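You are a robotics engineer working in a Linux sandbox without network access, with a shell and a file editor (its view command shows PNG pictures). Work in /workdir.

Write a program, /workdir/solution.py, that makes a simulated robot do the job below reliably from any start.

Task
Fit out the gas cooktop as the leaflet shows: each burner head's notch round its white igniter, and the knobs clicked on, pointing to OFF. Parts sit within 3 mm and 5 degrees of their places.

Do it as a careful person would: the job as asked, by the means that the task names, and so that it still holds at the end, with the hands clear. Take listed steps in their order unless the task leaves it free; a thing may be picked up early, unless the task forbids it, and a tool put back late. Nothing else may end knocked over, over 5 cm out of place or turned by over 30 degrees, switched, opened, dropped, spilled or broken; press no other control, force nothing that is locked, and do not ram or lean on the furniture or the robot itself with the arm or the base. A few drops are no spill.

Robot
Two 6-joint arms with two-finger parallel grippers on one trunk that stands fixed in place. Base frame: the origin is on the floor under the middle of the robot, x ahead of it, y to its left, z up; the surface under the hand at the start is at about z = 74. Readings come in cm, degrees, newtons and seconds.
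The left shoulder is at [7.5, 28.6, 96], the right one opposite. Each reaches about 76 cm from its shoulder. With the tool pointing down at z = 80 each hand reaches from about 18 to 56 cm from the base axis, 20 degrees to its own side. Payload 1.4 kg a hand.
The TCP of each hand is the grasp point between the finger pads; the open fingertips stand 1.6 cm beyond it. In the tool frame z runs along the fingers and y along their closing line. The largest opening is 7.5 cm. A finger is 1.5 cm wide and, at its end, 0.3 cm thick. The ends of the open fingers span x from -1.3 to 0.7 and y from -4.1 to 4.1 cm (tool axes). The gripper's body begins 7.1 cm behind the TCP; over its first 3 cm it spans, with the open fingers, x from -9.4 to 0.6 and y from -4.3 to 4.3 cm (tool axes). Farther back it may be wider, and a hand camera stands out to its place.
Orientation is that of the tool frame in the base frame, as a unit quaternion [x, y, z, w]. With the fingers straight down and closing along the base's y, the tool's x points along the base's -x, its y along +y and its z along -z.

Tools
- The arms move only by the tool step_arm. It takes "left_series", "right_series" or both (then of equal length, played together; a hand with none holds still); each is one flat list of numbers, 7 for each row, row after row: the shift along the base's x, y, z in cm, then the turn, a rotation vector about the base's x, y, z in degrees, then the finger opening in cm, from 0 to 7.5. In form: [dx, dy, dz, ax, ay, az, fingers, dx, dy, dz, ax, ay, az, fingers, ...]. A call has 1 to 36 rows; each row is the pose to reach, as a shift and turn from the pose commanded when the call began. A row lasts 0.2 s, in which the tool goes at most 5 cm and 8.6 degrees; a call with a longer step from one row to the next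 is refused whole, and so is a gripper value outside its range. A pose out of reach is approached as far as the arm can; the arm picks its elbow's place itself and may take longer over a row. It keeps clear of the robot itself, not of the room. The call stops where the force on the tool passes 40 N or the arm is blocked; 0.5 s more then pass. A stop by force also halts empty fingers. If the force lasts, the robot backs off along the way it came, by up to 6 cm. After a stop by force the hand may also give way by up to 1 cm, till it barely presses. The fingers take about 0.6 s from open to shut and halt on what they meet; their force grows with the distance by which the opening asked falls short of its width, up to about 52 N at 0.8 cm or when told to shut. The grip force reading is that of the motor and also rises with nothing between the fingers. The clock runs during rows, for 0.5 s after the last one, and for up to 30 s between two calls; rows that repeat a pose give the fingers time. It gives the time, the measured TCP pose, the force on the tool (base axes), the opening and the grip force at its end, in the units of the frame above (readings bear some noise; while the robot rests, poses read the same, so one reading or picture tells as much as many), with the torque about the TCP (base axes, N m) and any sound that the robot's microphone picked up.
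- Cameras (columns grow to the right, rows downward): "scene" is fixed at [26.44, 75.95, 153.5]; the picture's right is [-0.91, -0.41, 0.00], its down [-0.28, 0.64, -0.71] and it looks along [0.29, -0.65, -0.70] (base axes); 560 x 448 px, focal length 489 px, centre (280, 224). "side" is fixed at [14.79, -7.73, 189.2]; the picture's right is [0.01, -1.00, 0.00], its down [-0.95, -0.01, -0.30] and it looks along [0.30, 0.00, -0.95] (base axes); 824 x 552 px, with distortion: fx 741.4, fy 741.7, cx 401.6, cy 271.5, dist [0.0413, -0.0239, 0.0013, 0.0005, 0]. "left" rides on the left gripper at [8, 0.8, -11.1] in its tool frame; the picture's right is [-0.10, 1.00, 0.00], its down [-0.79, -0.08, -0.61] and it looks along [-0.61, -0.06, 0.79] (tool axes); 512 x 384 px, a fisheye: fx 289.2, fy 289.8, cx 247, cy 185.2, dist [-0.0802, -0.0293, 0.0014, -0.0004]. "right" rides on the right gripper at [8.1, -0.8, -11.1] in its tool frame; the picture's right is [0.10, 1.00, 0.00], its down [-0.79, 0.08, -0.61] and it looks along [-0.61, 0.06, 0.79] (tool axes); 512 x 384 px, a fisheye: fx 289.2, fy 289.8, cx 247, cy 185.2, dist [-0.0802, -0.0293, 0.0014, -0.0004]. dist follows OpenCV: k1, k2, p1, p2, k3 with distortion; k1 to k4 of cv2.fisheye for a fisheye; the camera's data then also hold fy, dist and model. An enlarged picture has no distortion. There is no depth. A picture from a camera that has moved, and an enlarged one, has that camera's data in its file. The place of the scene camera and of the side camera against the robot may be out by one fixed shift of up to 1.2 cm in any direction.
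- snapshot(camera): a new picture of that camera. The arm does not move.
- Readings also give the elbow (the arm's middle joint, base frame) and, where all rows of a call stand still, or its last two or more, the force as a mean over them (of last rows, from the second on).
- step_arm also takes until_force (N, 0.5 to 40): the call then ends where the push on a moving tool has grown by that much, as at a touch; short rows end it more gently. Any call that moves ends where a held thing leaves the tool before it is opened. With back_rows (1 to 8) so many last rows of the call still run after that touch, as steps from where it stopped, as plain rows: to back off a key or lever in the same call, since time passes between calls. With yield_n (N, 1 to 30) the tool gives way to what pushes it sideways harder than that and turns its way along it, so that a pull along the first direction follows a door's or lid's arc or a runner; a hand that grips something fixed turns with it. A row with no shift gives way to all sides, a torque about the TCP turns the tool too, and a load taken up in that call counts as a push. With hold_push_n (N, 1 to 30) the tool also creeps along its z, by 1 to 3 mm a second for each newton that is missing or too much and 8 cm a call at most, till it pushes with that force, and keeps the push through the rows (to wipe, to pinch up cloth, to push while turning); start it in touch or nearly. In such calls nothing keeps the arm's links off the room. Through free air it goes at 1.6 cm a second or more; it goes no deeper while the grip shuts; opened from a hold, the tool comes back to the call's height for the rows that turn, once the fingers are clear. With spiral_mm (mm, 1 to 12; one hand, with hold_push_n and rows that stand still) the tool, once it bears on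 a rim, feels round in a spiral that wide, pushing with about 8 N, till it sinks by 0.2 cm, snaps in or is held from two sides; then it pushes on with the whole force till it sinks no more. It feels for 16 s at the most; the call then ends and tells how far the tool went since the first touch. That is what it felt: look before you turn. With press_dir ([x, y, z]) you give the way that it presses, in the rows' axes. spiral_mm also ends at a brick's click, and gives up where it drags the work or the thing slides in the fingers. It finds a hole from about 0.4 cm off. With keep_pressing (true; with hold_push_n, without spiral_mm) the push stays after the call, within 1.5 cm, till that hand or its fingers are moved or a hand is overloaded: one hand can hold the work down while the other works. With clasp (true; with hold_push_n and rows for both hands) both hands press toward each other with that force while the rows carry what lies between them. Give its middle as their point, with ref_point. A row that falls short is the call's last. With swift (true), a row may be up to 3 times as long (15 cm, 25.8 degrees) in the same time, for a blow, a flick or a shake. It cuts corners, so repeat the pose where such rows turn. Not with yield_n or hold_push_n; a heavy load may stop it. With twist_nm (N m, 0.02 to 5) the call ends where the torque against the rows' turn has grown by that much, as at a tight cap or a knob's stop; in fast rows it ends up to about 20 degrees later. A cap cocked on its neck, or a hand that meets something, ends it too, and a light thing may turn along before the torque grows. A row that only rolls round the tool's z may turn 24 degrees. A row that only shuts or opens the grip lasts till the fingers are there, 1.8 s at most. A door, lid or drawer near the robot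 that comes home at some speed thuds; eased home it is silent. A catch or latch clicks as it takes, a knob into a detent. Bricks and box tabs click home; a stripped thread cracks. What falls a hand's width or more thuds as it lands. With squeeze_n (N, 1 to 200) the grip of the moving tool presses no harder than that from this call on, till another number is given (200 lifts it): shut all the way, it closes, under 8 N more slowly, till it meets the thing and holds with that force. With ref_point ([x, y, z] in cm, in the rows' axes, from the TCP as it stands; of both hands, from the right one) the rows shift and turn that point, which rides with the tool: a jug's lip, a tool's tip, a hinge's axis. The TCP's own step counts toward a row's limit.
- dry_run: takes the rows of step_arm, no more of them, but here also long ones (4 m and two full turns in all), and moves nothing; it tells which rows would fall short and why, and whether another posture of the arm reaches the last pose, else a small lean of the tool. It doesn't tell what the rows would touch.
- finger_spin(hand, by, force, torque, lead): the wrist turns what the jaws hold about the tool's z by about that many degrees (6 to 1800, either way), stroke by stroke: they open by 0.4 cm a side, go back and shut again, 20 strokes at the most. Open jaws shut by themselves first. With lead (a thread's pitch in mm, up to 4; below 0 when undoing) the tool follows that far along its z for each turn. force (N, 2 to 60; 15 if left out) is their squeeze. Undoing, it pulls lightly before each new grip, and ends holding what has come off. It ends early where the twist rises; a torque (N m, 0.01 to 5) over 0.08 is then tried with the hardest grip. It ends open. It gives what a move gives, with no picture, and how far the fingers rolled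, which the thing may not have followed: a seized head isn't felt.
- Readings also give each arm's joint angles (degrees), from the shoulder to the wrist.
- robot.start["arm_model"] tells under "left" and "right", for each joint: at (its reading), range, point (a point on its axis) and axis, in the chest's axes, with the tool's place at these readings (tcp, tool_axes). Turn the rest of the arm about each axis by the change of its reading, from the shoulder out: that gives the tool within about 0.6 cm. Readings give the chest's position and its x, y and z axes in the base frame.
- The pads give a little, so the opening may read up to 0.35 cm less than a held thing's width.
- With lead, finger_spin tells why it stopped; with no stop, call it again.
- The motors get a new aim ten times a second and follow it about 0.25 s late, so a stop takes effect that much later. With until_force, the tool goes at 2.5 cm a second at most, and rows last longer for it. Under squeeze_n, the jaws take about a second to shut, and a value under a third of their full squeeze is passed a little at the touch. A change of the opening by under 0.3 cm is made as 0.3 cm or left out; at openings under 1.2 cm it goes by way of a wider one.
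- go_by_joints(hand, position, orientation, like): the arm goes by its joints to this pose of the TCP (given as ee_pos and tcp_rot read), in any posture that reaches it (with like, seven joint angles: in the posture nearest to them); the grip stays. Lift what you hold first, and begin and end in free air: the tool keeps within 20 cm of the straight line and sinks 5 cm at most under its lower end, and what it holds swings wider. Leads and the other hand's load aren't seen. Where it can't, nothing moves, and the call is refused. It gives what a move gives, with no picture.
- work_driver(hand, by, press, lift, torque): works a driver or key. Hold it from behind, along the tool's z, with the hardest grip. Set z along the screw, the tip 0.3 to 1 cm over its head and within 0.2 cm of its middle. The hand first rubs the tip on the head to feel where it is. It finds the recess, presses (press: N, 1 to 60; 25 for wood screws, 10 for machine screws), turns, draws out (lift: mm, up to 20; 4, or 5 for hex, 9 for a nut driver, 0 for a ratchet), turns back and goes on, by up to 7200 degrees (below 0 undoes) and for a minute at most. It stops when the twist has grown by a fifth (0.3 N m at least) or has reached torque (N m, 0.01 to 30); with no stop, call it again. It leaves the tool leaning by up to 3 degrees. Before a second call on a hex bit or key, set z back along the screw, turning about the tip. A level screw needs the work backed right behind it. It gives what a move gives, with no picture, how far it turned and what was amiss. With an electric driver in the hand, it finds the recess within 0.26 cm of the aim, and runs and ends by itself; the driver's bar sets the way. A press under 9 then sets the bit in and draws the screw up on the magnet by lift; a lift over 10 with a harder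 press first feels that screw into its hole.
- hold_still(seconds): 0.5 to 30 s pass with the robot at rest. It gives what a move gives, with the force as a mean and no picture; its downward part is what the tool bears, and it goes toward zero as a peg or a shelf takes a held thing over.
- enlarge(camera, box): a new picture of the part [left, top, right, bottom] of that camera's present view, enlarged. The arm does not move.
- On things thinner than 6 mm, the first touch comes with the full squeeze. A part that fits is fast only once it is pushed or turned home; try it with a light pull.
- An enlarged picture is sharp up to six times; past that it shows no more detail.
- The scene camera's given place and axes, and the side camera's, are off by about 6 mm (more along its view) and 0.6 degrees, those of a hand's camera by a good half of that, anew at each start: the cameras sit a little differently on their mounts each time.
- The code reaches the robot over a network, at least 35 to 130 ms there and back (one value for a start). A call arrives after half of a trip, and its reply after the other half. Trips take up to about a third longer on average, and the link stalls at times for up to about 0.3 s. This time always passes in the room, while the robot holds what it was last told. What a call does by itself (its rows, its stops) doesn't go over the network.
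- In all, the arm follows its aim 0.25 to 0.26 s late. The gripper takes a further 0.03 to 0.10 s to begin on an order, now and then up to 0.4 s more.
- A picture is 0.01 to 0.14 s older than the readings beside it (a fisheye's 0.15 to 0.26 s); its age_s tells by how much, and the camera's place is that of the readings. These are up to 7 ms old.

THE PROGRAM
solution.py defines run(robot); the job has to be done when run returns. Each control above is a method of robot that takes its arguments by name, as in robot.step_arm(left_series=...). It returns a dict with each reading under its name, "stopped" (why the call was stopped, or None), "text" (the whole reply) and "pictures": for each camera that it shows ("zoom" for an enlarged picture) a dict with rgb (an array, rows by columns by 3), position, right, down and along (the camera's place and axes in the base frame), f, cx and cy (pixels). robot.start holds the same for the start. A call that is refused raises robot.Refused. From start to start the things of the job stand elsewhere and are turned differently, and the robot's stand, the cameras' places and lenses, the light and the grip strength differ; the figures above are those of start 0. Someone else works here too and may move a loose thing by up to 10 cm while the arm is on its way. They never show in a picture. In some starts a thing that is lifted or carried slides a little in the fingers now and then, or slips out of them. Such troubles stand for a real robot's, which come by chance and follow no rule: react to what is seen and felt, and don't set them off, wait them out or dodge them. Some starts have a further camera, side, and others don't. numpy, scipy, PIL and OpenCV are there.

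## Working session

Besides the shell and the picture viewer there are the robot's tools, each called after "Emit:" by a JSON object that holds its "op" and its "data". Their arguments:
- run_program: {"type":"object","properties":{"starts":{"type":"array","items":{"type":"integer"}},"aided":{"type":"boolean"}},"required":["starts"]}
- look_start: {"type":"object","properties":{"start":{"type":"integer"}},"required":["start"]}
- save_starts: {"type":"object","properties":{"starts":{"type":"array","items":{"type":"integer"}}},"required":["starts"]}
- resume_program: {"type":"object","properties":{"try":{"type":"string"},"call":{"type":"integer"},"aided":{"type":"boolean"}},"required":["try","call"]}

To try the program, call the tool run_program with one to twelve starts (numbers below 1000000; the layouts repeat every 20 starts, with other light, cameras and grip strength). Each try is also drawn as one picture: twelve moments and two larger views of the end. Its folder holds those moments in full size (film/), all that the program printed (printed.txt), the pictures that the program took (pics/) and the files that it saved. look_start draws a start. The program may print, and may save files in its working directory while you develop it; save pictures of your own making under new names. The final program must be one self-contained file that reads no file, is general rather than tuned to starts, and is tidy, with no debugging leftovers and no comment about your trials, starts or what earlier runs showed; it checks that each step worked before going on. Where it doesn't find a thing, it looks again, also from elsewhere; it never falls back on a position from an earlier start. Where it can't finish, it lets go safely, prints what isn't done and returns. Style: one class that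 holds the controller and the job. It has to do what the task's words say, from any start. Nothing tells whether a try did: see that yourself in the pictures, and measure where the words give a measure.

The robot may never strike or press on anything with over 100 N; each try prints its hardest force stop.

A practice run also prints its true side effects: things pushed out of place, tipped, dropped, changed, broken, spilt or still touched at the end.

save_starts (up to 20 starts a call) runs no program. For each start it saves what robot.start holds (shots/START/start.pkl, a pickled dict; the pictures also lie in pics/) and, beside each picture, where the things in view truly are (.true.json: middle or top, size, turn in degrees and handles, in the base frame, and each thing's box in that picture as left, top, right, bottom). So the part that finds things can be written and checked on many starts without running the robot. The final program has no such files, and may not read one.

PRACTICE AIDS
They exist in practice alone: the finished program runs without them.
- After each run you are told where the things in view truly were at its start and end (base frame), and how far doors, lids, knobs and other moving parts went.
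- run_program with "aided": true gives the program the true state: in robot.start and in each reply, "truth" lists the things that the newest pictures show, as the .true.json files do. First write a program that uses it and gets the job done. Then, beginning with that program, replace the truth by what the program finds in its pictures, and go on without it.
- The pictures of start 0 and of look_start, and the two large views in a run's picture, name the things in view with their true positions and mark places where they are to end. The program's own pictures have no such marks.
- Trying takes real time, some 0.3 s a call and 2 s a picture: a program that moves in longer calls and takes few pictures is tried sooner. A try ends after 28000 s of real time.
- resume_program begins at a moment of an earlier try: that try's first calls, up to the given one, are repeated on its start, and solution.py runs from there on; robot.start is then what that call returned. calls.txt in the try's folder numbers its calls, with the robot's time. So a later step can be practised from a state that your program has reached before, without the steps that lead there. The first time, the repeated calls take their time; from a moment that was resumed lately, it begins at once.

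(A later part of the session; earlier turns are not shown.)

View /workdir/tmp/side0.png

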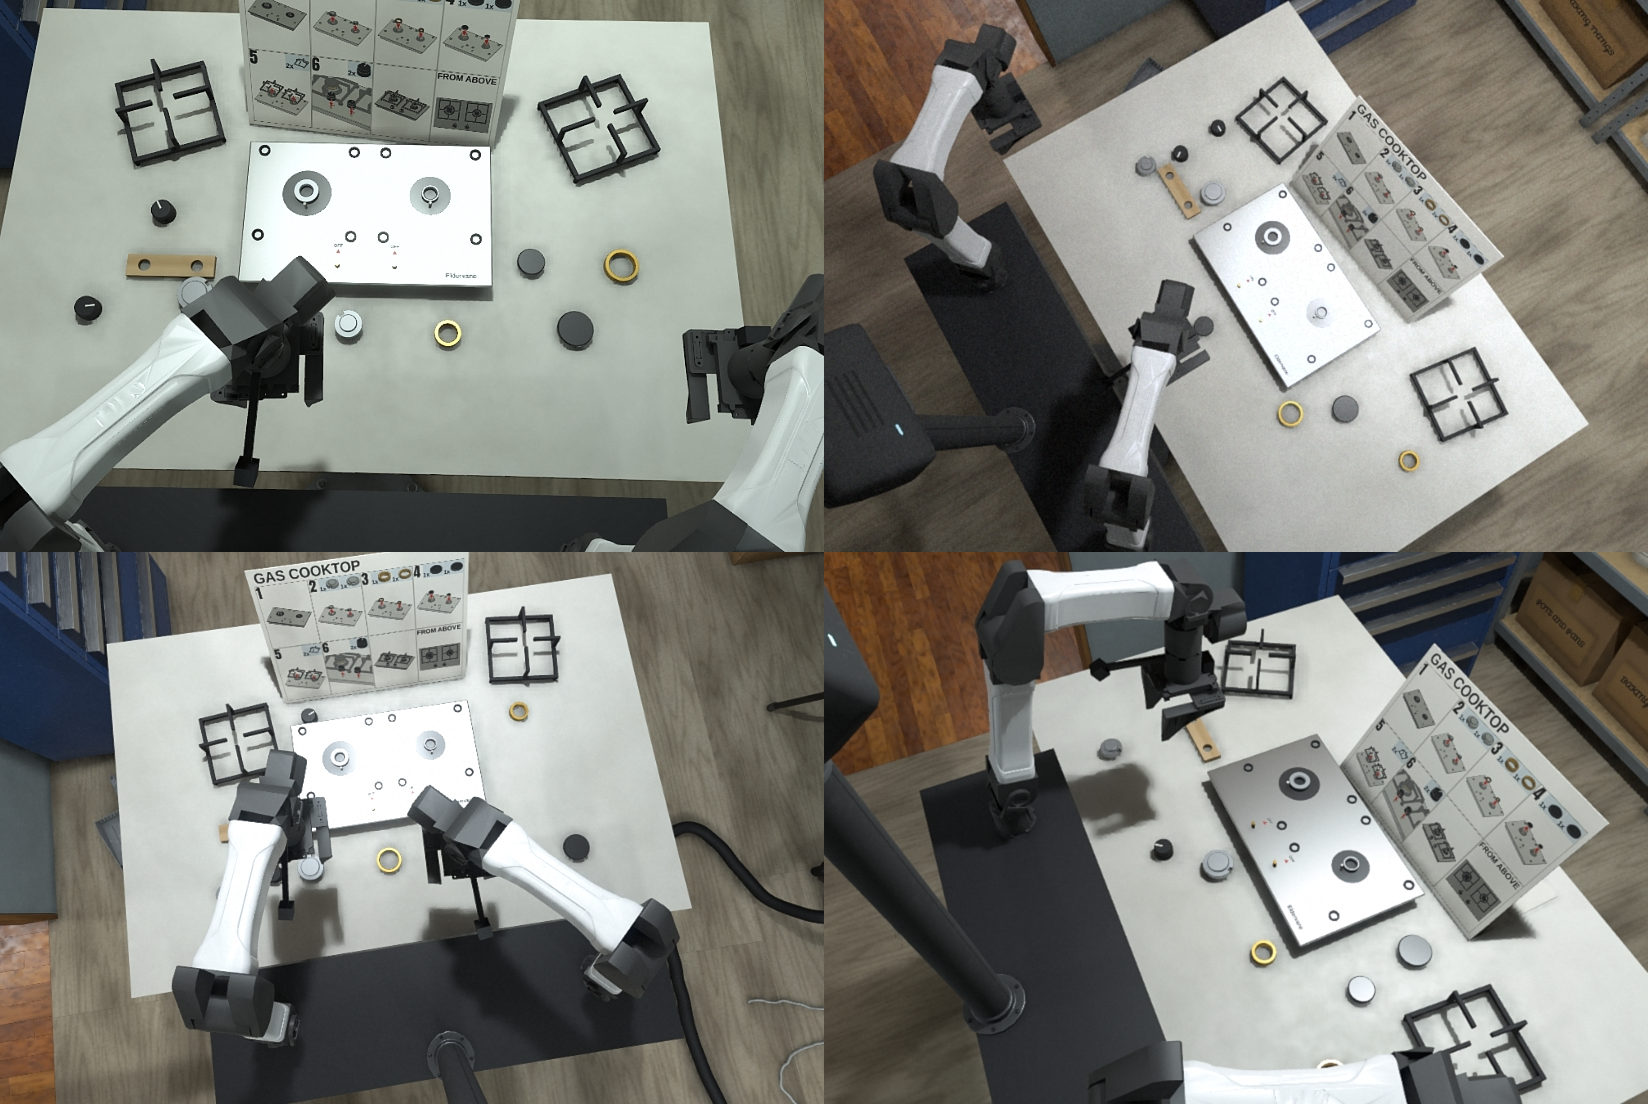

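View /workdir/tmp/side2.png

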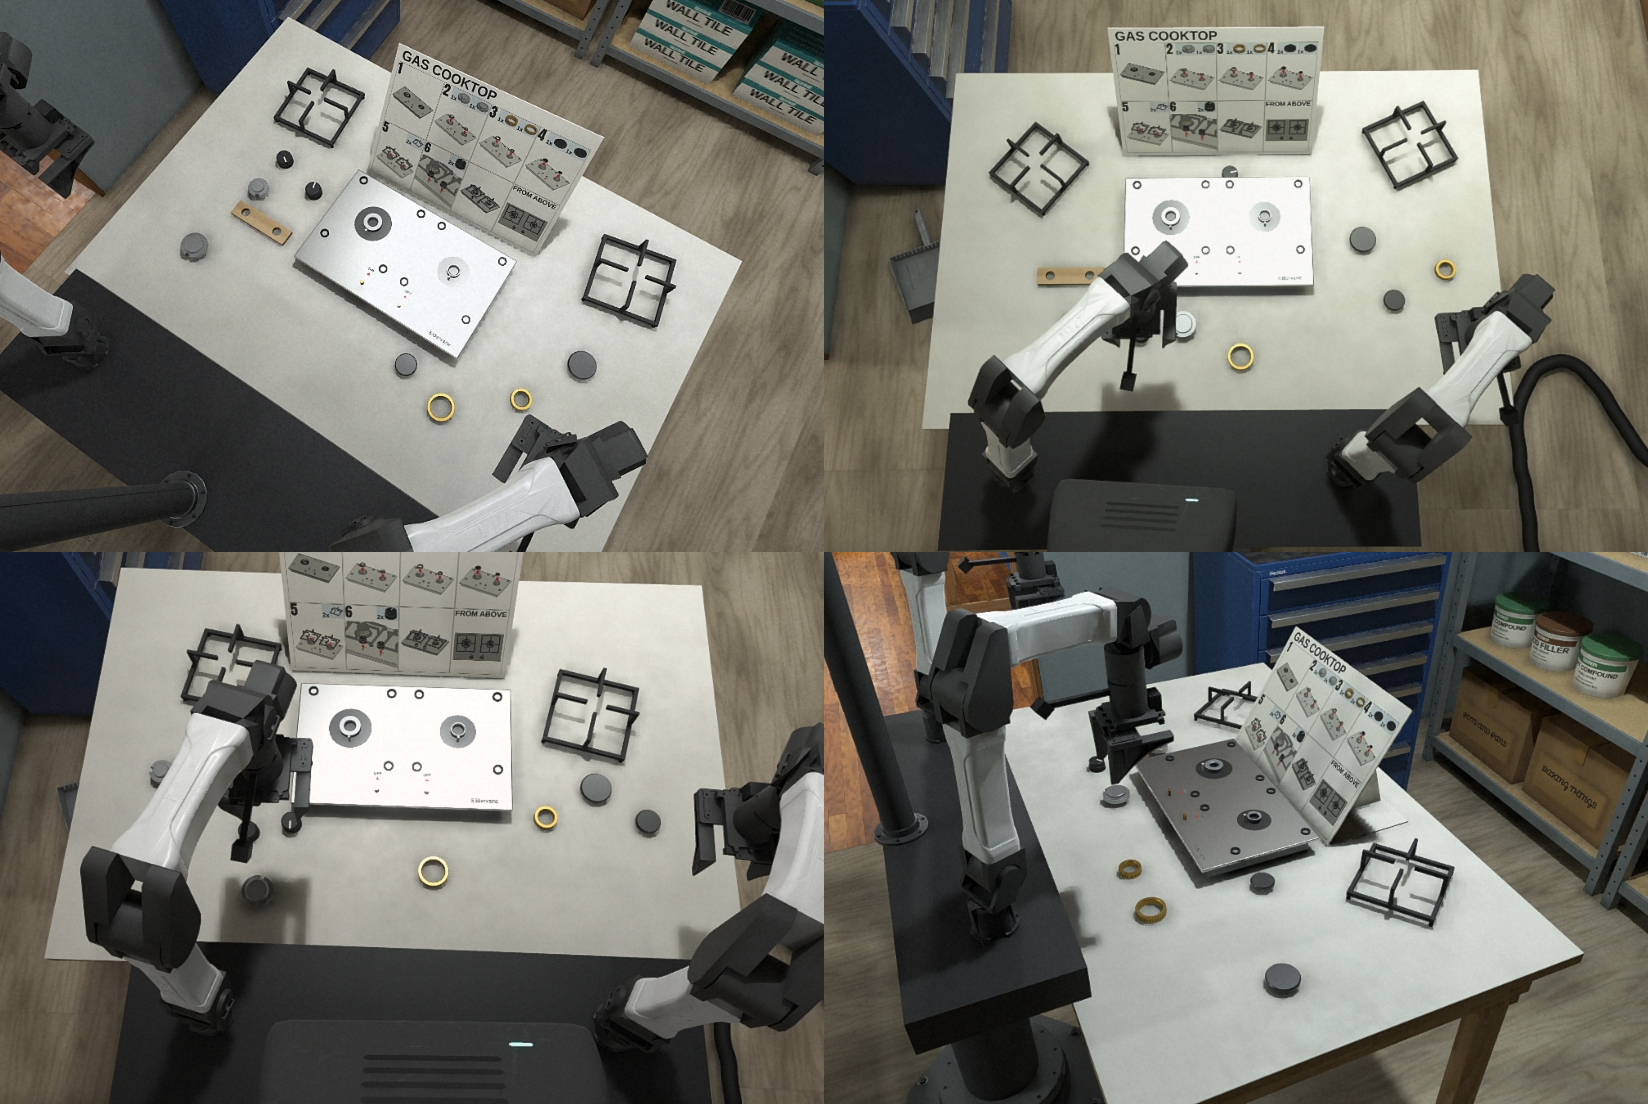

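View /workdir/tmp/scene0.png

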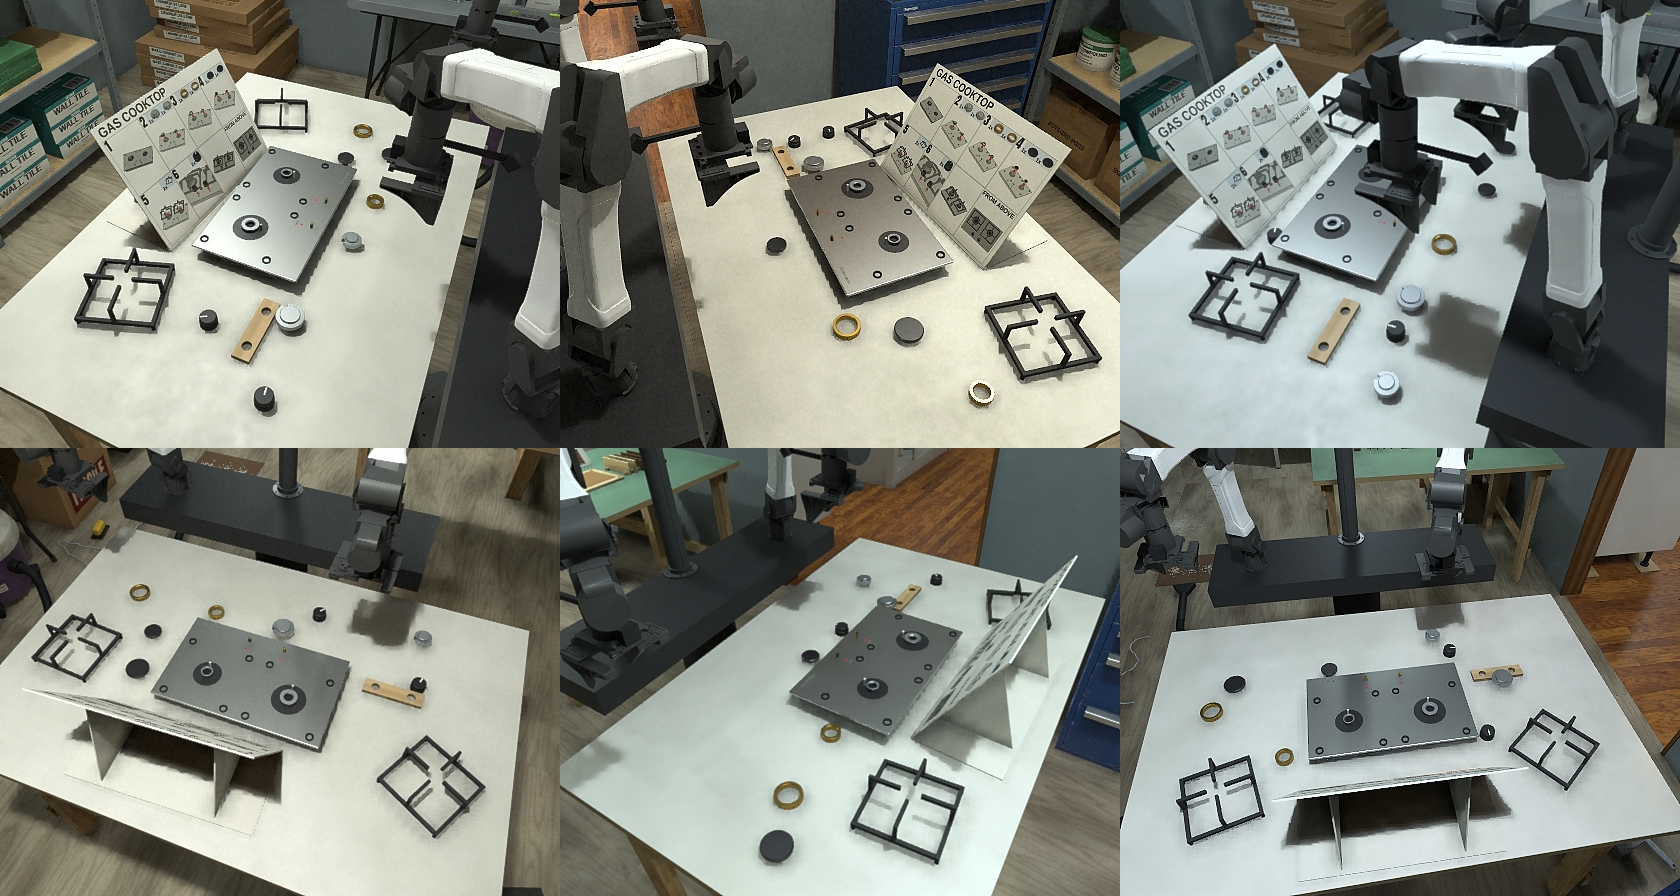

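View /workdir/tmp/scene1.png

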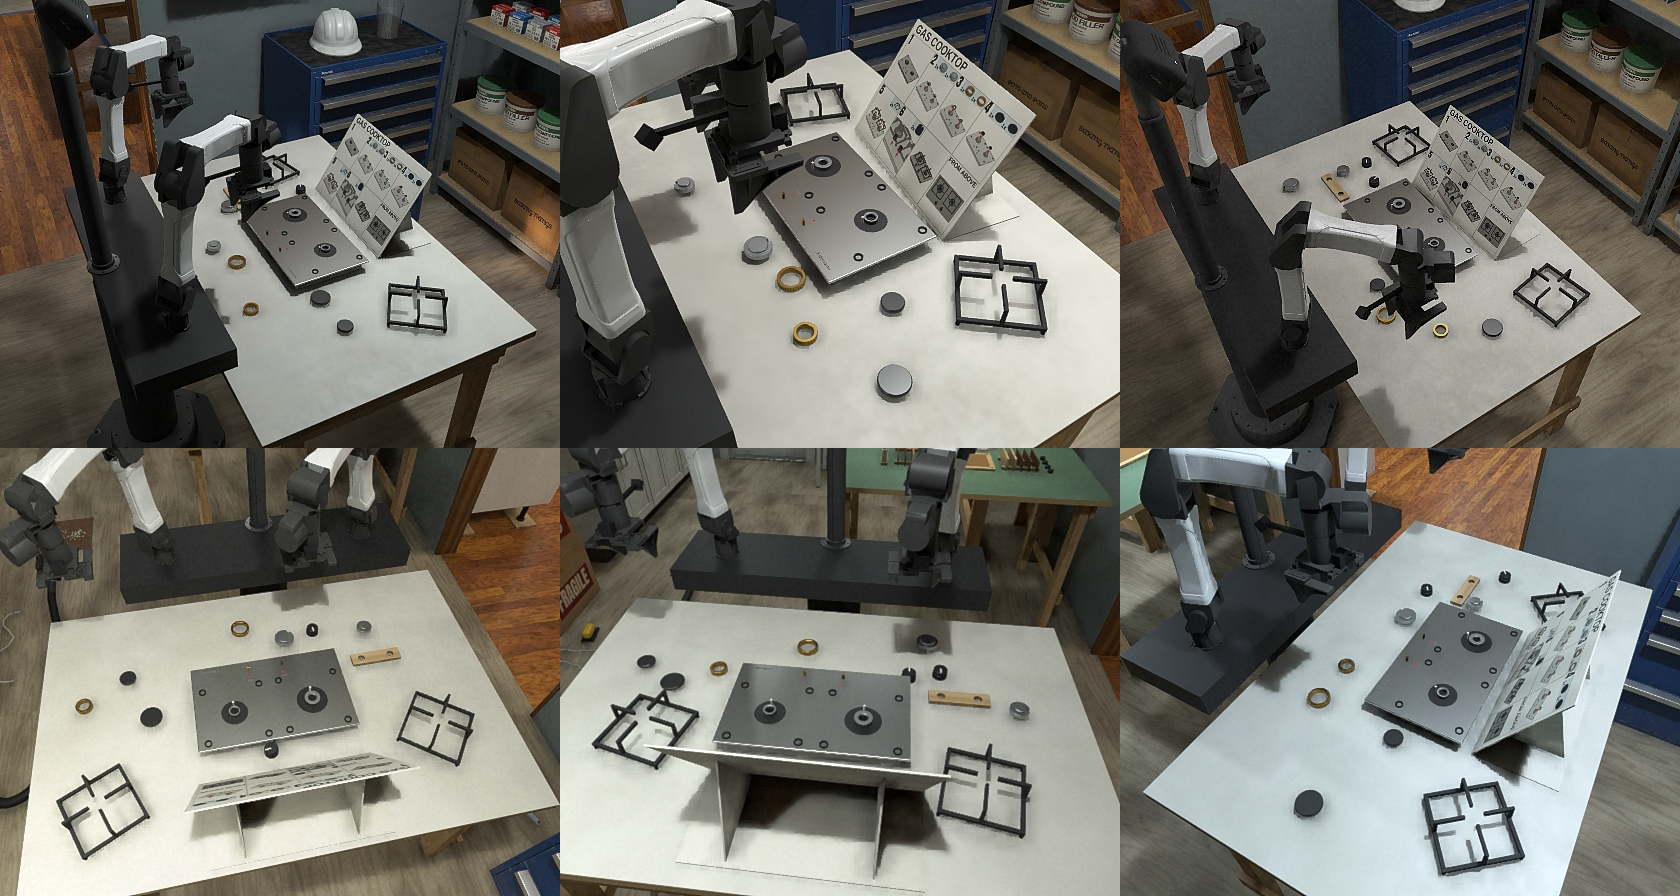

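```bash
cd /workdir; cat > solution.py <<'EOF'
import numpy as np, cv2, pickle
def run(robot):
    s=robot.start
    print(s.get('truth'))
    print([m for m in dir(robot) if not m.startswith('_')])
    def z(cam,box,name):
        r=robot.enlarge(camera=cam,box=box)
        p=r['pictures']['zoom']
        print(name,{k:(v.shape if k=='rgb' else v) for k,v in p.items()}, r['text'], r.keys())
        cv2.imwrite(name+'.png',p['rgb'][...,::-1])
    z('scene',[90,45,260,250],'z_leaf')
    z('side',[240,50,380,140],'z_leaf2')
    z('side',[370,50,510,140],'z_leaf3')
    z('side',[240,135,380,290],'z_top1')
    z('side',[370,135,510,290],'z_top2')
    z('side',[320,300,480,360],'z_head')
    z('scene',[250,290,330,350],'z_head2')
    z('scene',[190,295,250,345],'z_knob')
    z('scene',[70,240,180,335],'z_grate')
    z('scene',[220,195,330,255],'z_burner')
    z('scene',[335,185,395,255],'z_ring')
    z('left',[170,130,250,200],'z_left')
EOF
```

```text
(no output)
```

Emit:
{"op": "run_program", "data": {"starts": [0], "aided": true}}

```text
start 0: the program ran to its end; ended at 2 s after 12 calls; force stops 0; side effects: none; picture: runs/002_start0/film.png
truly, at the start (base frame, cm): large burner head middle [45.7, 24.8, 75.2], turned 43.0 degrees; large flame ring middle [52.1, -43.1, 74.7], turned -129.0 degrees; large burner cap middle [41.5, -35.1, 74.7], turned 114.0 degrees; burner grate middle [78.0, 32.6, 76.9], turned 19.0 degrees; small burner head middle [41.3, 0.5, 75.2], turned 128.0 degrees; small flame ring middle [40.3, -15.1, 74.7], turned 81.0 degrees; small burner cap middle [52.4, -28.5, 74.7], turned 87.0 degrees; burner grate middle [76.7, -40.6, 76.9], turned 22.0 degrees; control knob middle [59.7, 31.7, 75.2], turned -60.0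 degrees; control knob middle [43.2, 41.5, 75.2], turned -172.0 degrees
truly, at the end (base frame, cm): large burner head middle [45.7, 24.8, 75.2], turned 43.0 degrees; large flame ring middle [52.1, -43.1, 74.7], turned -129.0 degrees; large burner cap middle [41.5, -35.1, 74.7], turned 114.0 degrees; burner grate middle [78.0, 32.6, 76.9], turned 19.0 degrees; small burner head middle [41.3, 0.5, 75.2], turned 128.0 degrees; small flame ring middle [40.3, -15.1, 74.7], turned 81.0 degrees; small burner cap middle [52.4, -28.5, 74.7], turned 87.0 degrees; burner grate middle [76.7, -40.6, 76.9], turned 22.0 degrees; control knob middle [59.7, 31.7, 75.2], turned -60.0 degrees; control knob middle [43.2, 41.5, 75.2], turned -172.0 degrees
ruth', 'pictures'])
z_head2 {'position': array([ 26.44,  75.95, 153.5 ]), 'right': array([-0.9137, -0.4064,  0.    ]), 'down': array([-0.2845,  0.6397, -0.7141]), 'along': array([ 0.2902, -0.6524, -0.7001]), 'f': 3420.4, 'cx': 210.0, 'cy': -448.0, 'age_s': 0.079, 'rgb': (448, 560, 3)} 7.00 times; it has an f, cx and cy of its own dict_keys(['stopped', 'text', '7.00 times; it has an f, cx and cy of its own', 'truth', 'pictures'])
z_knob {'position': array([ 26.44,  75.95, 153.5 ]), 'right': array([-0.9137, -0.4064,  0.    ]), 'down': array([-0.2845,  0.6397, -0.7141]), 'along': array([ 0.2902, -0.6524, -0.7001]), 'f': 4378.1, 'cx': 817.6, 'cy': -636.2, 'age_s': 0.082, 'rgb': (448, 560, 3)} 8.96 times; it has an f, cx and cy of its own dict_keys(['stopped', 'text', '8.96 times; it has an f, cx and cy of its own', 'truth', 'pictures'])
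z_grate {'position': array([ 26.44,  75.95, 153.5 ]), 'right': array([-0.9137, -0.4064,  0.    ]), 'down': array([-0.2845,  0.6397, -0.7141]), 'along': array([ 0.2902, -0.6524, -0.7001]), 'f': 2304.2, 'cx': 1010.9, 'cy': -75.5, 'age_s': 0.075, 'rgb': (448, 560, 3)} 4.72 times; it has an f, cx and cy of its own dict_keys(['stopped', 'text', '4.72 times; it has an f, cx and cy of its own', 'truth', 'pictures'])
z_burner {'position': array([ 26.44,  75.95, 153.5 ]), 'right': array([-0.9137, -0.4064,  0.    ]), 'down': array([-0.2845,  0.6397, -0.7141]), 'along': array([ 0.2902, -0.6524, -0.7001]), 'f': 2487.5, 'cx': 305.5, 'cy': 218.9, 'age_s': 0.102, 'rgb': (448, 560, 3)} 5.09 times; it has an f, cx and cy of its own dict_keys(['stopped', 'text', '5.09 times; it has an f, cx and cy of its own', 'truth', 'pictures'])
z_ring {'position': array([ 26.44,  75.95, 153.5 ]), 'right': array([-0.9137, -0.4064,  0.    ]), 'down': array([-0.2845,  0.6397, -0.7141]), 'along': array([ 0.2902, -0.6524, -0.7001]), 'f': 3127.2, 'cx': -264.0, 'cy': 249.6, 'age_s': 0.095, 'rgb': (448, 560, 3)} 6.40 times; it has an f, cx and cy of its own dict_keys(['stopped', 'text', '6.40 times; it has an f, cx and cy of its own', 'truth', 'pictures'])
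z_left {'position': array([ 18.33,   8.28, 108.85]), 'right': array([1.027e-01, 9.947e-01, 5.000e-04]), 'down': array([ 0.7833, -0.0811,  0.6164]), 'along': array([ 0.6131, -0.0629, -0.7875]), 'f': 1767.9, 'cx': 493.2, 'cy': 385.6, 'age_s': 0.197, 'rgb': (512, 512, 3)} 6.11 times; it has an f, cx and cy of its own dict_keys(['stopped', 'text', '6.11 times; it has an f, cx and cy of its own', 'truth', 'pictures'])
```

```bash
cd /workdir; ls -R runs/002_start0 | head -60; head -c 3500 runs/002_start0/printed.txt; cat runs/002_start0/calls.txt
```

```text
runs/002_start0:
calls.txt
film
film.png
pics
printed.txt
solution.py
z_burner.png
z_grate.png
z_head.png
z_head2.png
z_knob.png
z_leaf.png
z_leaf2.png
z_leaf3.png
z_left.png
z_ring.png
z_top1.png
z_top2.png

runs/002_start0/film:
00_0s.png
01_0s.png
02_0s.png
03_0s.png
04_0s.png
05_0s.png
06_2s.png
07_2s.png
08_2s.png
09_2s.png
10_2s.png
11_2s.png

runs/002_start0/pics:
000_left.json
000_left.png
000_right.json
000_right.png
000_scene.json
000_scene.png
000_side.json
000_side.png
001_zoom.json
001_zoom.png
002_zoom.json
002_zoom.png
003_zoom.json
003_zoom.png
004_zoom.json
004_zoom.png
005_zoom.json
005_zoom.png
006_zoom.json
006_zoom.png
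007_zoom.json
007_zoom.png
008_zoom.json
008_zoom.png
009_zoom.json
[{'name': 'large burner head', 'centre': [45.7, 24.8, 75.2], 'size': [5.6, 5.5, 2.5], 'yaw': 43.0, 'tilt': 0, 'foot_top_z': [74.0, 76.5]}, {'name': 'large flame ring', 'centre': [52.1, -43.1, 74.7], 'size': [5.4, 5.4, 1.3], 'yaw': -129.0, 'tilt': 0, 'foot_top_z': [74.0, 75.3]}, {'name': 'large burner cap', 'centre': [41.5, -35.1, 74.7], 'size': [5.7, 5.7, 1.4], 'yaw': 114.0, 'tilt': 0, 'foot_top_z': [74.0, 75.4]}, {'name': 'burner grate', 'centre': [78.0, 32.6, 76.9], 'size': [15.6, 15.6, 5.8], 'yaw': 19.0, 'tilt': 0, 'foot_top_z': [74.0, 79.8]}, {'name': 'small burner head', 'centre': [41.3, 0.5, 75.2], 'size': [4.4, 4.3, 2.5], 'yaw': 128.0, 'tilt': 0, 'foot_top_z': [74.0, 76.5]}, {'name': 'small flame ring', 'centre': [40.3, -15.1, 74.7], 'size': [4.2, 4.2, 1.3], 'yaw': 81.0, 'tilt': 0, 'foot_top_z': [74.0, 75.3]}, {'name': 'small burner cap', 'centre': [52.4, -28.5, 74.7], 'size': [4.5, 4.5, 1.4], 'yaw': 87.0, 'tilt': 0, 'foot_top_z': [74.0, 75.4]}, {'name': 'burner grate', 'centre': [76.7, -40.6, 76.9], 'size': [15.6, 15.6, 5.8], 'yaw': 22.0, 'tilt': 0, 'foot_top_z': [74.0, 79.8]}, {'name': 'control knob', 'centre': [59.7, 31.7, 75.2], 'size': [3.6, 3.6, 2.4], 'yaw': -60.0, 'tilt': 0, 'foot_top_z': [74.0, 76.4]}, {'name': 'control knob', 'centre': [43.2, 41.5, 75.2], 'size': [3.6, 3.6, 2.4], 'yaw': -172.0, 'tilt': 0, 'foot_top_z': [74.0, 76.4]}]
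['Refused', 'start']
z_leaf {'position': array([ 26.44,  75.95, 153.5 ]), 'right': array([-0.9137, -0.4064,  0.    ]), 'down': array([-0.2845,  0.6397, -0.7141]), 'along': array([ 0.2902, -0.6524, -0.7001]), 'f': 1067.8, 'cx': 509.5, 'cy': 391.2, 'age_s': 0.077, 'rgb': (448, 560, 3)} 2.19 times; it has an f, cx and cy of its own dict_keys(['stopped', 'text', '2.19 times; it has an f, cx and cy of its own', 'truth', 'pictures'])
z_leaf2 {'position': array([ 14.79,  -7.73, 189.2 ]), 'right': array([ 0.0121, -0.9999,  0.    ]), 'down': array([-0.9535, -0.0116, -0.3011]), 'along': array([ 0.301 ,  0.0037, -0.9536]), 'f': 4374.1, 'cx': 950.9, 'cy': 1313.3, 'age_s': 0.082, 'rgb': (549, 824, 3)} 5.90 times; it has an f, cx and cy of its own dict_keys(['stopped', 'text', '5.90 times; it has an f, cx and cy of its own', 'truth', 'pictures'])
z_leaf3 {'position': array([ 14.79,  -7.73, 189.2 ]), 'right': array([ 0.0121, -0.9999,  0.    ]), 'down': array([-0.9535, -0.0116, -0.3011]), 'along': array([ 0.301 ,  0.0037, -0.9536]), 'f': 4371.5, 'cx': 186.0, 'cy': 1312.9, 'age_s': 0.085, 'rgb': (549, 824, 3)} 5.90 times; it has an f, cx and cy of its own dict_keys(['stopped', 'text', '5.90 times; it has an f, cx and cy of its own', 'truth', 'pictures'])
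z_top1 {'position': array([ 14.79,  -7.73, 189.2 ]), 'right': array([ 0.0121, -0.9999,  0.    ]), 'down': array([-0.9535, -0.0116, -0.3011]), 'along': array([ 0.301 ,  0.0037, -0.9536]), 'f': 2630.3, 'cx': 736.5, 'cy': 483.5, 'age_s': 0.085, 'rgb': (549, 824, 3)} 3.55 times; it has an f, cx and cy of its own dict_keys(['stopped', 'text', '3.55 times; it has an f, cx and cy of its own', 'truth', 'pictures'])
z_top2 {'position': array([ 14.79,  -7.73, 189.2 ]), 'right': array([ 0.0121, -0.9999,  0.    ]), 'down': array([-0.9535, -0.0116, -0.3011]), 'along': array([ 0.301 ,  0.0037, -0.9536]), 'f': 2630.3, 'cx': 275.8, 'cy': 483.5, 'age_s': 0.088, 'rgb': (549, 824, 3)} 3.55 times; it has an f, cx and cy of its own dict_keys(['stopped', 'text', '3.55 times; it has an f, cx and cy of its own', 'truth', 'pictures'])
z_head {'position': array([ 14.79,  -7.73, 189.21 0.1 s enlarge
2 0.3 s enlarge
3 0.5 s enlarge
4 0.7 s enlarge
5 0.8 s enlarge
6 1.0 s enlarge
7 1.2 s enlarge
8 1.4 s enlarge
9 1.5 s enlarge
10 1.7 s enlarge
11 1.8 s enlarge
12 2.0 s enlarge
```

```bash
cd /workdir; cat > montage.py <<'EOF'
import sys, cv2, numpy as np
def montage(files, out, cols=3, h=448, label=True):
    ims=[]
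    for f in files:
        im=cv2.imread(f) if isinstance(f,str) else f
        im=cv2.resize(im,(int(im.shape[1]*h/im.shape[0]),h),interpolation=cv2.INTER_AREA if im.shape[0]>h else cv2.INTER_CUBIC)
        if label and isinstance(f,str): cv2.putText(im,f.split('/')[-1][:-4],(3,14),0,0.5,(0,0,255),1)
        ims.append(im)
    w=max(i.shape[1] for i in ims)
    ims=[np.pad(i,((0,0),(0,w-i.shape[1]),(0,0))) for i in ims]
    while len(ims)%cols: ims.append(np.zeros_like(ims[0]))
    cv2.imwrite(out,np.vstack([np.hstack(ims[i:i+cols]) for i in range(0,len(ims),cols)]))
if __name__=='__main__':
    montage(sys.argv[4:],sys.argv[1],int(sys.argv[2]),int(sys.argv[3]))
EOF
cd runs/002_start0; python3 ../../montage.py /workdir/tmp/m1.png 2 549 z_leaf2.png z_leaf3.png z_top1.png z_top2.png; python3 ../../montage.py /workdir/tmp/m2.png 3 448 z_leaf.png z_head2.png z_knob.png z_grate.png z_burner.png z_ring.png
```

```text
(no output)
```

View /workdir/tmp/m1.png

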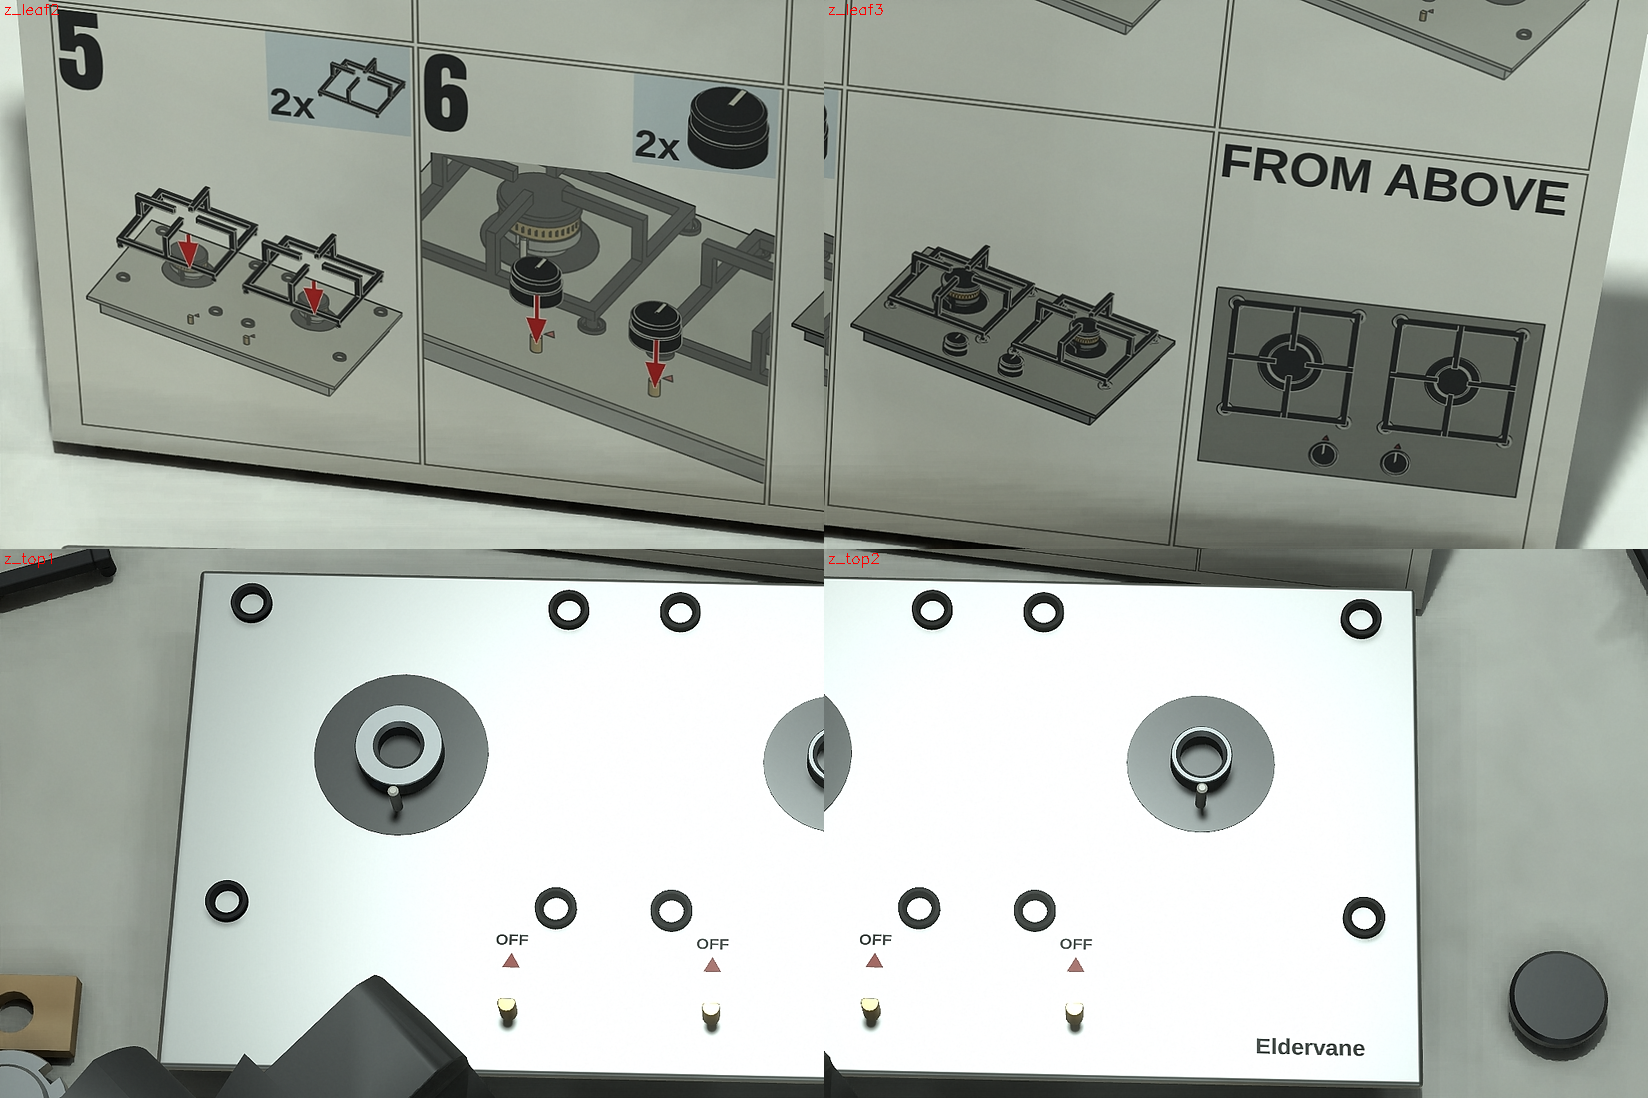

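View /workdir/tmp/m2.png

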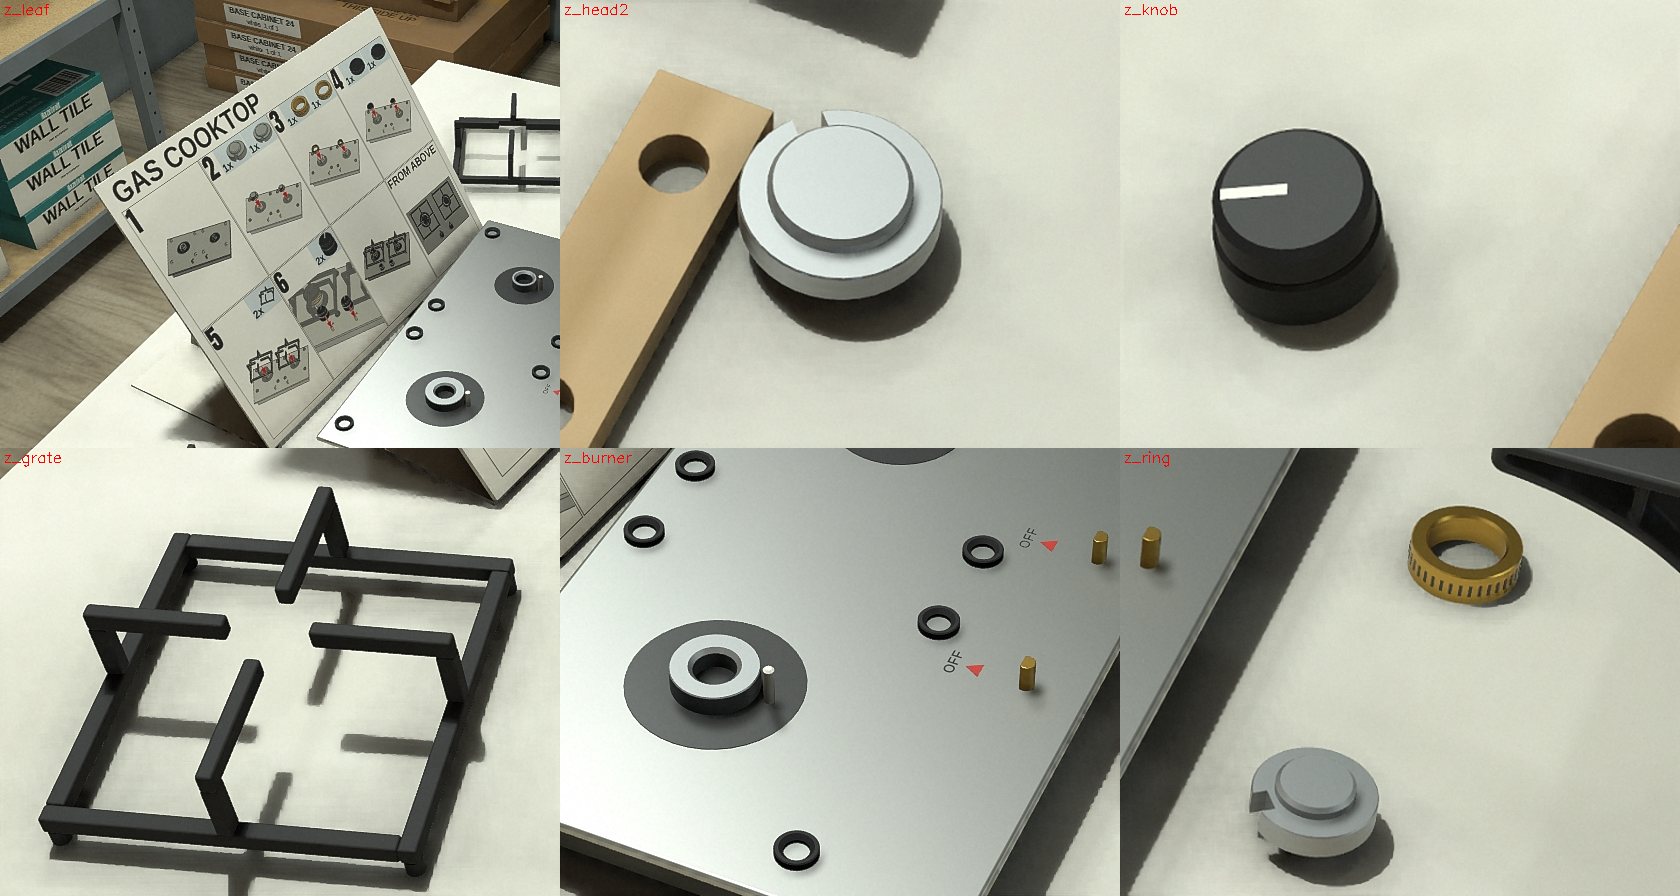

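```bash
cd /workdir; mkdir -p dev; cat > dev/base0.py <<'EOF'
import numpy as np, cv2, pickle, time
from scipy.spatial.transform import Rotation as Rot
def tool_rot(az, tilt):
    a,t=np.radians([az,tilt])
    x=np.array([-np.cos(t)*np.cos(a),-np.cos(t)*np.sin(a),-np.sin(t)])
    z=np.array([np.sin(t)*np.cos(a),np.sin(t)*np.sin(a),-np.cos(t)])
    return np.column_stack([x,np.cross(z,x),z])
class Ctl:
    def __init__(s,robot):
        s.r=robot; s.last=robot.start; s.log=[]; s.n=0
        s.cmd={h:s.pose(h) for h in('left','right')}
        s.grip={h:7.5 for h in('left','right')}
    def pose(s,h):
        return np.array(s.last[h+'_ee_pos']),Rot.from_quat(s.last[h+'_tcp_rot']).as_matrix()
    def rec(s,tag,r,**kw):
        s.n+=1
        s.log.append(dict(n=s.n,tag=tag,reply=r,cmd={h:(p.copy(),R.copy()) for h,(p,R) in s.cmd.items()},state={k:v for k,v in s.last.items() if k not in('pictures','text')},**kw))
    def move(s,h,p=None,R=None,grip=None,v=3.0,w=6.0,hold=0,tag='move',**kw):
        p0,R0=s.cmd[h]
        p=p0 if p is None else np.array(p,float); R=R0 if R is None else R
        if grip is not None: s.grip[h]=grip
        d=p-p0; a=Rot.from_matrix(R@R0.T).as_rotvec(degrees=True)
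        n=int(max(1,np.ceil(np.linalg.norm(d)/v),np.ceil(np.linalg.norm(a)/w)))
        rows=[]
        for k in list(range(1,n+1))+[n]*hold: rows+=list(d*k/n)+list(a*k/n)+[s.grip[h]]
        t=time.time()
        r=s.r.step_arm(**{h+'_series':[float(x) for x in rows]},**kw)
        s.last=r; s.cmd[h]=(p,R); s.rec(tag,r,hand=h)
        q,Q=s.pose(h)
        print(s.n,tag,'t',r['clock'],'err',np.round(q-p,2),np.round(Rot.from_matrix(Q@R.T).as_rotvec(degrees=True),2),'F',r[h+'_contact_force'],'q',r[h+'_joint angles'],r['stopped'],list(r.get('pictures',{})))
        return r
    def zoom(s,cam,box,tag='zoom'):
        r=s.r.enlarge(camera=cam,box=[float(b) for b in box]); s.rec(tag,r,cam=cam,box=box); return r['pictures']['zoom']
    def snap(s,cam,tag='snap'):
        r=s.r.snapshot(camera=cam); s.rec(tag,r,cam=cam); return r['pictures'][cam]
    def save(s):
        pickle.dump((s.r.start,s.log),open('log.pkl','wb'))
EOF
cat > dev/e1.py <<'EOF'
def run(robot):
    c=Ctl(robot)
    r=c.move('left',[35,15,100],tool_rot(-30,0)); print(r['text'])
    r=c.move('left',[52,12,98],tool_rot(-22,5))
    c.zoom('left',[0,0,512,384]); c.zoom('left',[120,60,380,260])
    r=c.move('left',[60,8,90],tool_rot(-22,35))
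    c.zoom('left',[0,0,512,384]); c.zoom('left',[120,60,380,260])
    r=c.move('left',[62,8,83],tool_rot(-22,35))
    c.zoom('left',[0,0,512,384]); c.zoom('left',[120,60,380,260]); c.zoom('scene',[200,100,420,300])
    r=robot.hold_still(seconds=2); print(r['text'])
    p=np.array([62,8,83.])
    for ax in range(3):
        for st in [0.2]*5+[-0.2]*5:
            p[ax]+=st
            c.move('left',p.copy(),tag='ax%d %+.1f'%(ax,st))
    r=robot.dry_run(left_series=[8,0,0,0,0,0,7.5]); print(r['text'])
    c.move('left',[55,10,92],tool_rot(-22,30))
    r=robot.go_by_joints(hand='left',position=[45,25,90],orientation=[0,1,0,0]); print(r['text'])
    c.save()
EOF
cat dev/base0.py dev/e1.py > solution.py
```

```text
(no output)
```

Emit:
{"op": "run_program", "data": {"starts": [0], "aided": true}}

```text
start 0: the program ran to its end; ended at 38 s after 45 calls; force stops 0; side effects: none; picture: runs/003_start0/film.png
truly, at the start (base frame, cm): large burner head middle [45.7, 24.8, 75.2], turned 43.0 degrees; large flame ring middle [52.1, -43.1, 74.7], turned -129.0 degrees; large burner cap middle [41.5, -35.1, 74.7], turned 114.0 degrees; burner grate middle [78.0, 32.6, 76.9], turned 19.0 degrees; small burner head middle [41.3, 0.5, 75.2], turned 128.0 degrees; small flame ring middle [40.3, -15.1, 74.7], turned 81.0 degrees; small burner cap middle [52.4, -28.5, 74.7], turned 87.0 degrees; burner grate middle [76.7, -40.6, 76.9], turned 22.0 degrees; control knob middle [59.7, 31.7, 75.2], turned -60.0 degrees; control knob middle [43.2, 41.5, 75.2], turned -172.0 degrees
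truly, at the end (base frame, cm): large burner head middle [45.7, 24.8, 75.2], turned 43.0 degrees; large flame ring middle [52.1, -43.1, 74.7], turned -129.0 degrees; large burner cap middle [41.5, -35.1, 74.7], turned 114.0 degrees; burner grate middle [78.0, 32.6, 76.9], turned 19.0 degrees; small burner head middle [41.3, 0.5, 75.2], turned 128.0 degrees; small flame ring middle [40.3, -15.1, 74.7], turned 81.0 degrees; small burner cap middle [52.4, -28.5, 74.7], turned 87.0 degrees; burner grate middle [76.7, -40.6, 76.9], turned 22.0 degrees; control knob middle [59.7, 31.7, 75.2], turned -60.0 degrees; control knob middle [43.2, 41.5, 75.2], turned -172.0 degrees
[-10.85   1.95   1.12] [ 3.77  1.51 -4.7 ] F [-1.4, 0.4, 0.1] q [24.4, 35.7, 0.0, 93.1, 19.0, 91.1, -3.5] None []
31 ax1 -0.2 t 26.4 err [-10.8    1.88   1.11] [ 3.66  1.54 -4.73] F [-1.2, 0.3, 0.0] q [24.7, 35.9, 0.0, 92.7, 19.1, 91.2, -3.3] None []
32 ax2 +0.2 t 27.3 err [-10.85   1.87   0.94] [ 3.66  1.54 -4.73] F [0.0, -0.1, 0.1] q [24.7, 35.9, 0.0, 92.7, 19.2, 91.1, -3.3] None []
33 ax2 +0.2 t 28.1 err [-10.86   1.94   0.79] [ 3.69  1.64 -4.74] F [0.0, 0.8, -0.7] q [24.7, 35.8, 0.0, 92.5, 19.7, 91.1, -3.3] None []
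34 ax2 +0.2 t 29.0 err [-10.92   1.92   0.85] [ 3.69  1.64 -4.74] F [0.5, -0.7, -0.7] q [24.7, 35.5, 0.0, 92.4, 20.0, 91.2, -3.2] None []
35 ax2 +0.2 t 29.8 err [-10.89   1.87   0.86] [ 3.82  1.76 -4.69] F [-0.4, 1.1, -0.2] q [24.7, 35.5, 0.0, 92.0, 20.6, 91.2, -3.2] None []
36 ax2 +0.2 t 30.7 err [-10.87   1.93   0.76] [ 3.69  1.64 -4.74] F [0.9, -1.2, -1.0] q [24.7, 35.3, 0.0, 92.0, 20.7, 91.2, -3.2] None []
37 ax2 -0.2 t 31.5 err [-10.82   1.92   1.01] [ 3.63  1.54 -4.63] F [0.7, -0.2, 0.1] q [24.6, 35.3, 0.0, 91.9, 20.7, 91.2, -3.2] None []
38 ax2 -0.2 t 32.4 err [-10.9    1.86   1.07] [ 3.82  1.76 -4.69] F [-0.1, -0.2, -0.2] q [24.7, 35.4, 0.0, 92.0, 20.6, 91.2, -3.2] None []
39 ax2 -0.2 t 33.2 err [-10.92   1.93   1.08] [ 3.68  1.79 -4.62] F [-0.3, -0.2, 1.0] q [24.7, 35.6, 0.0, 92.2, 20.3, 91.2, -3.2] None []
40 ax2 -0.2 t 34.1 err [-11.     1.91   1.07] [ 3.84  1.87 -4.7 ] F [-0.7, 0.1, 0.7] q [24.7, 35.7, 0.0, 92.6, 19.9, 91.2, -3.2] None []
41 ax2 -0.2 t 34.9 err [-11.01   1.94   0.94] [ 3.89  2.12 -4.69] F [-1.1, -0.1, 0.7] q [24.7, 36.0, 0.0, 92.7, 19.6, 91.2, -3.2] None []
every row is in reach
42 move t 36.5 err [-10.98   1.95   0.75] [ 3.13  1.53 -5.02] F [1.2, -0.3, 1.0] q [26.2, 18.1, 0.0, 97.0, 37.5, 91.6, -1.8] None []
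clock: 37.6
left_ee_pos: [45.04, 25.06, 90.08]
left_tcp_rot: [0.002, 1.0, 0.004, 0.003]
left_contact_force: [-1.5, -0.9, -0.8]
left_wrist_torque: [-0.04, 0.0, -0.01]
left_gripper_width: 7.49
left_finger_force: 0.0
left_joint angles: [6.7, 38.6, 0.0, 70.8, 70.3, 90.4, 6.4]
left_elbow: [24.4, 27.91, 116.61]
right_ee_pos: [25.62, -46.87, 97.79]
right_tcp_rot: [0.003, 1.0, -0.006, -0.001]
right_contact_force: [-0.9, -0.2, -0.2]
right_wrist_torque: [-0.01, 0.01, 0.03]
right_gripper_width: 7.49
right_finger_force: 0.0
right_joint angles: [-34.8, 4.4, 0.0, 100.5, 74.8, 90.6, -34.5]
right_elbow: [9.31, -32.29, 122.3]
chest position: [0.01, -0.02, 96.0]
chest axes: [[1.0, 0.0, 0.0], [0.0, 1.0, 0.0], [0.0, 0.0, 1.0]]
```

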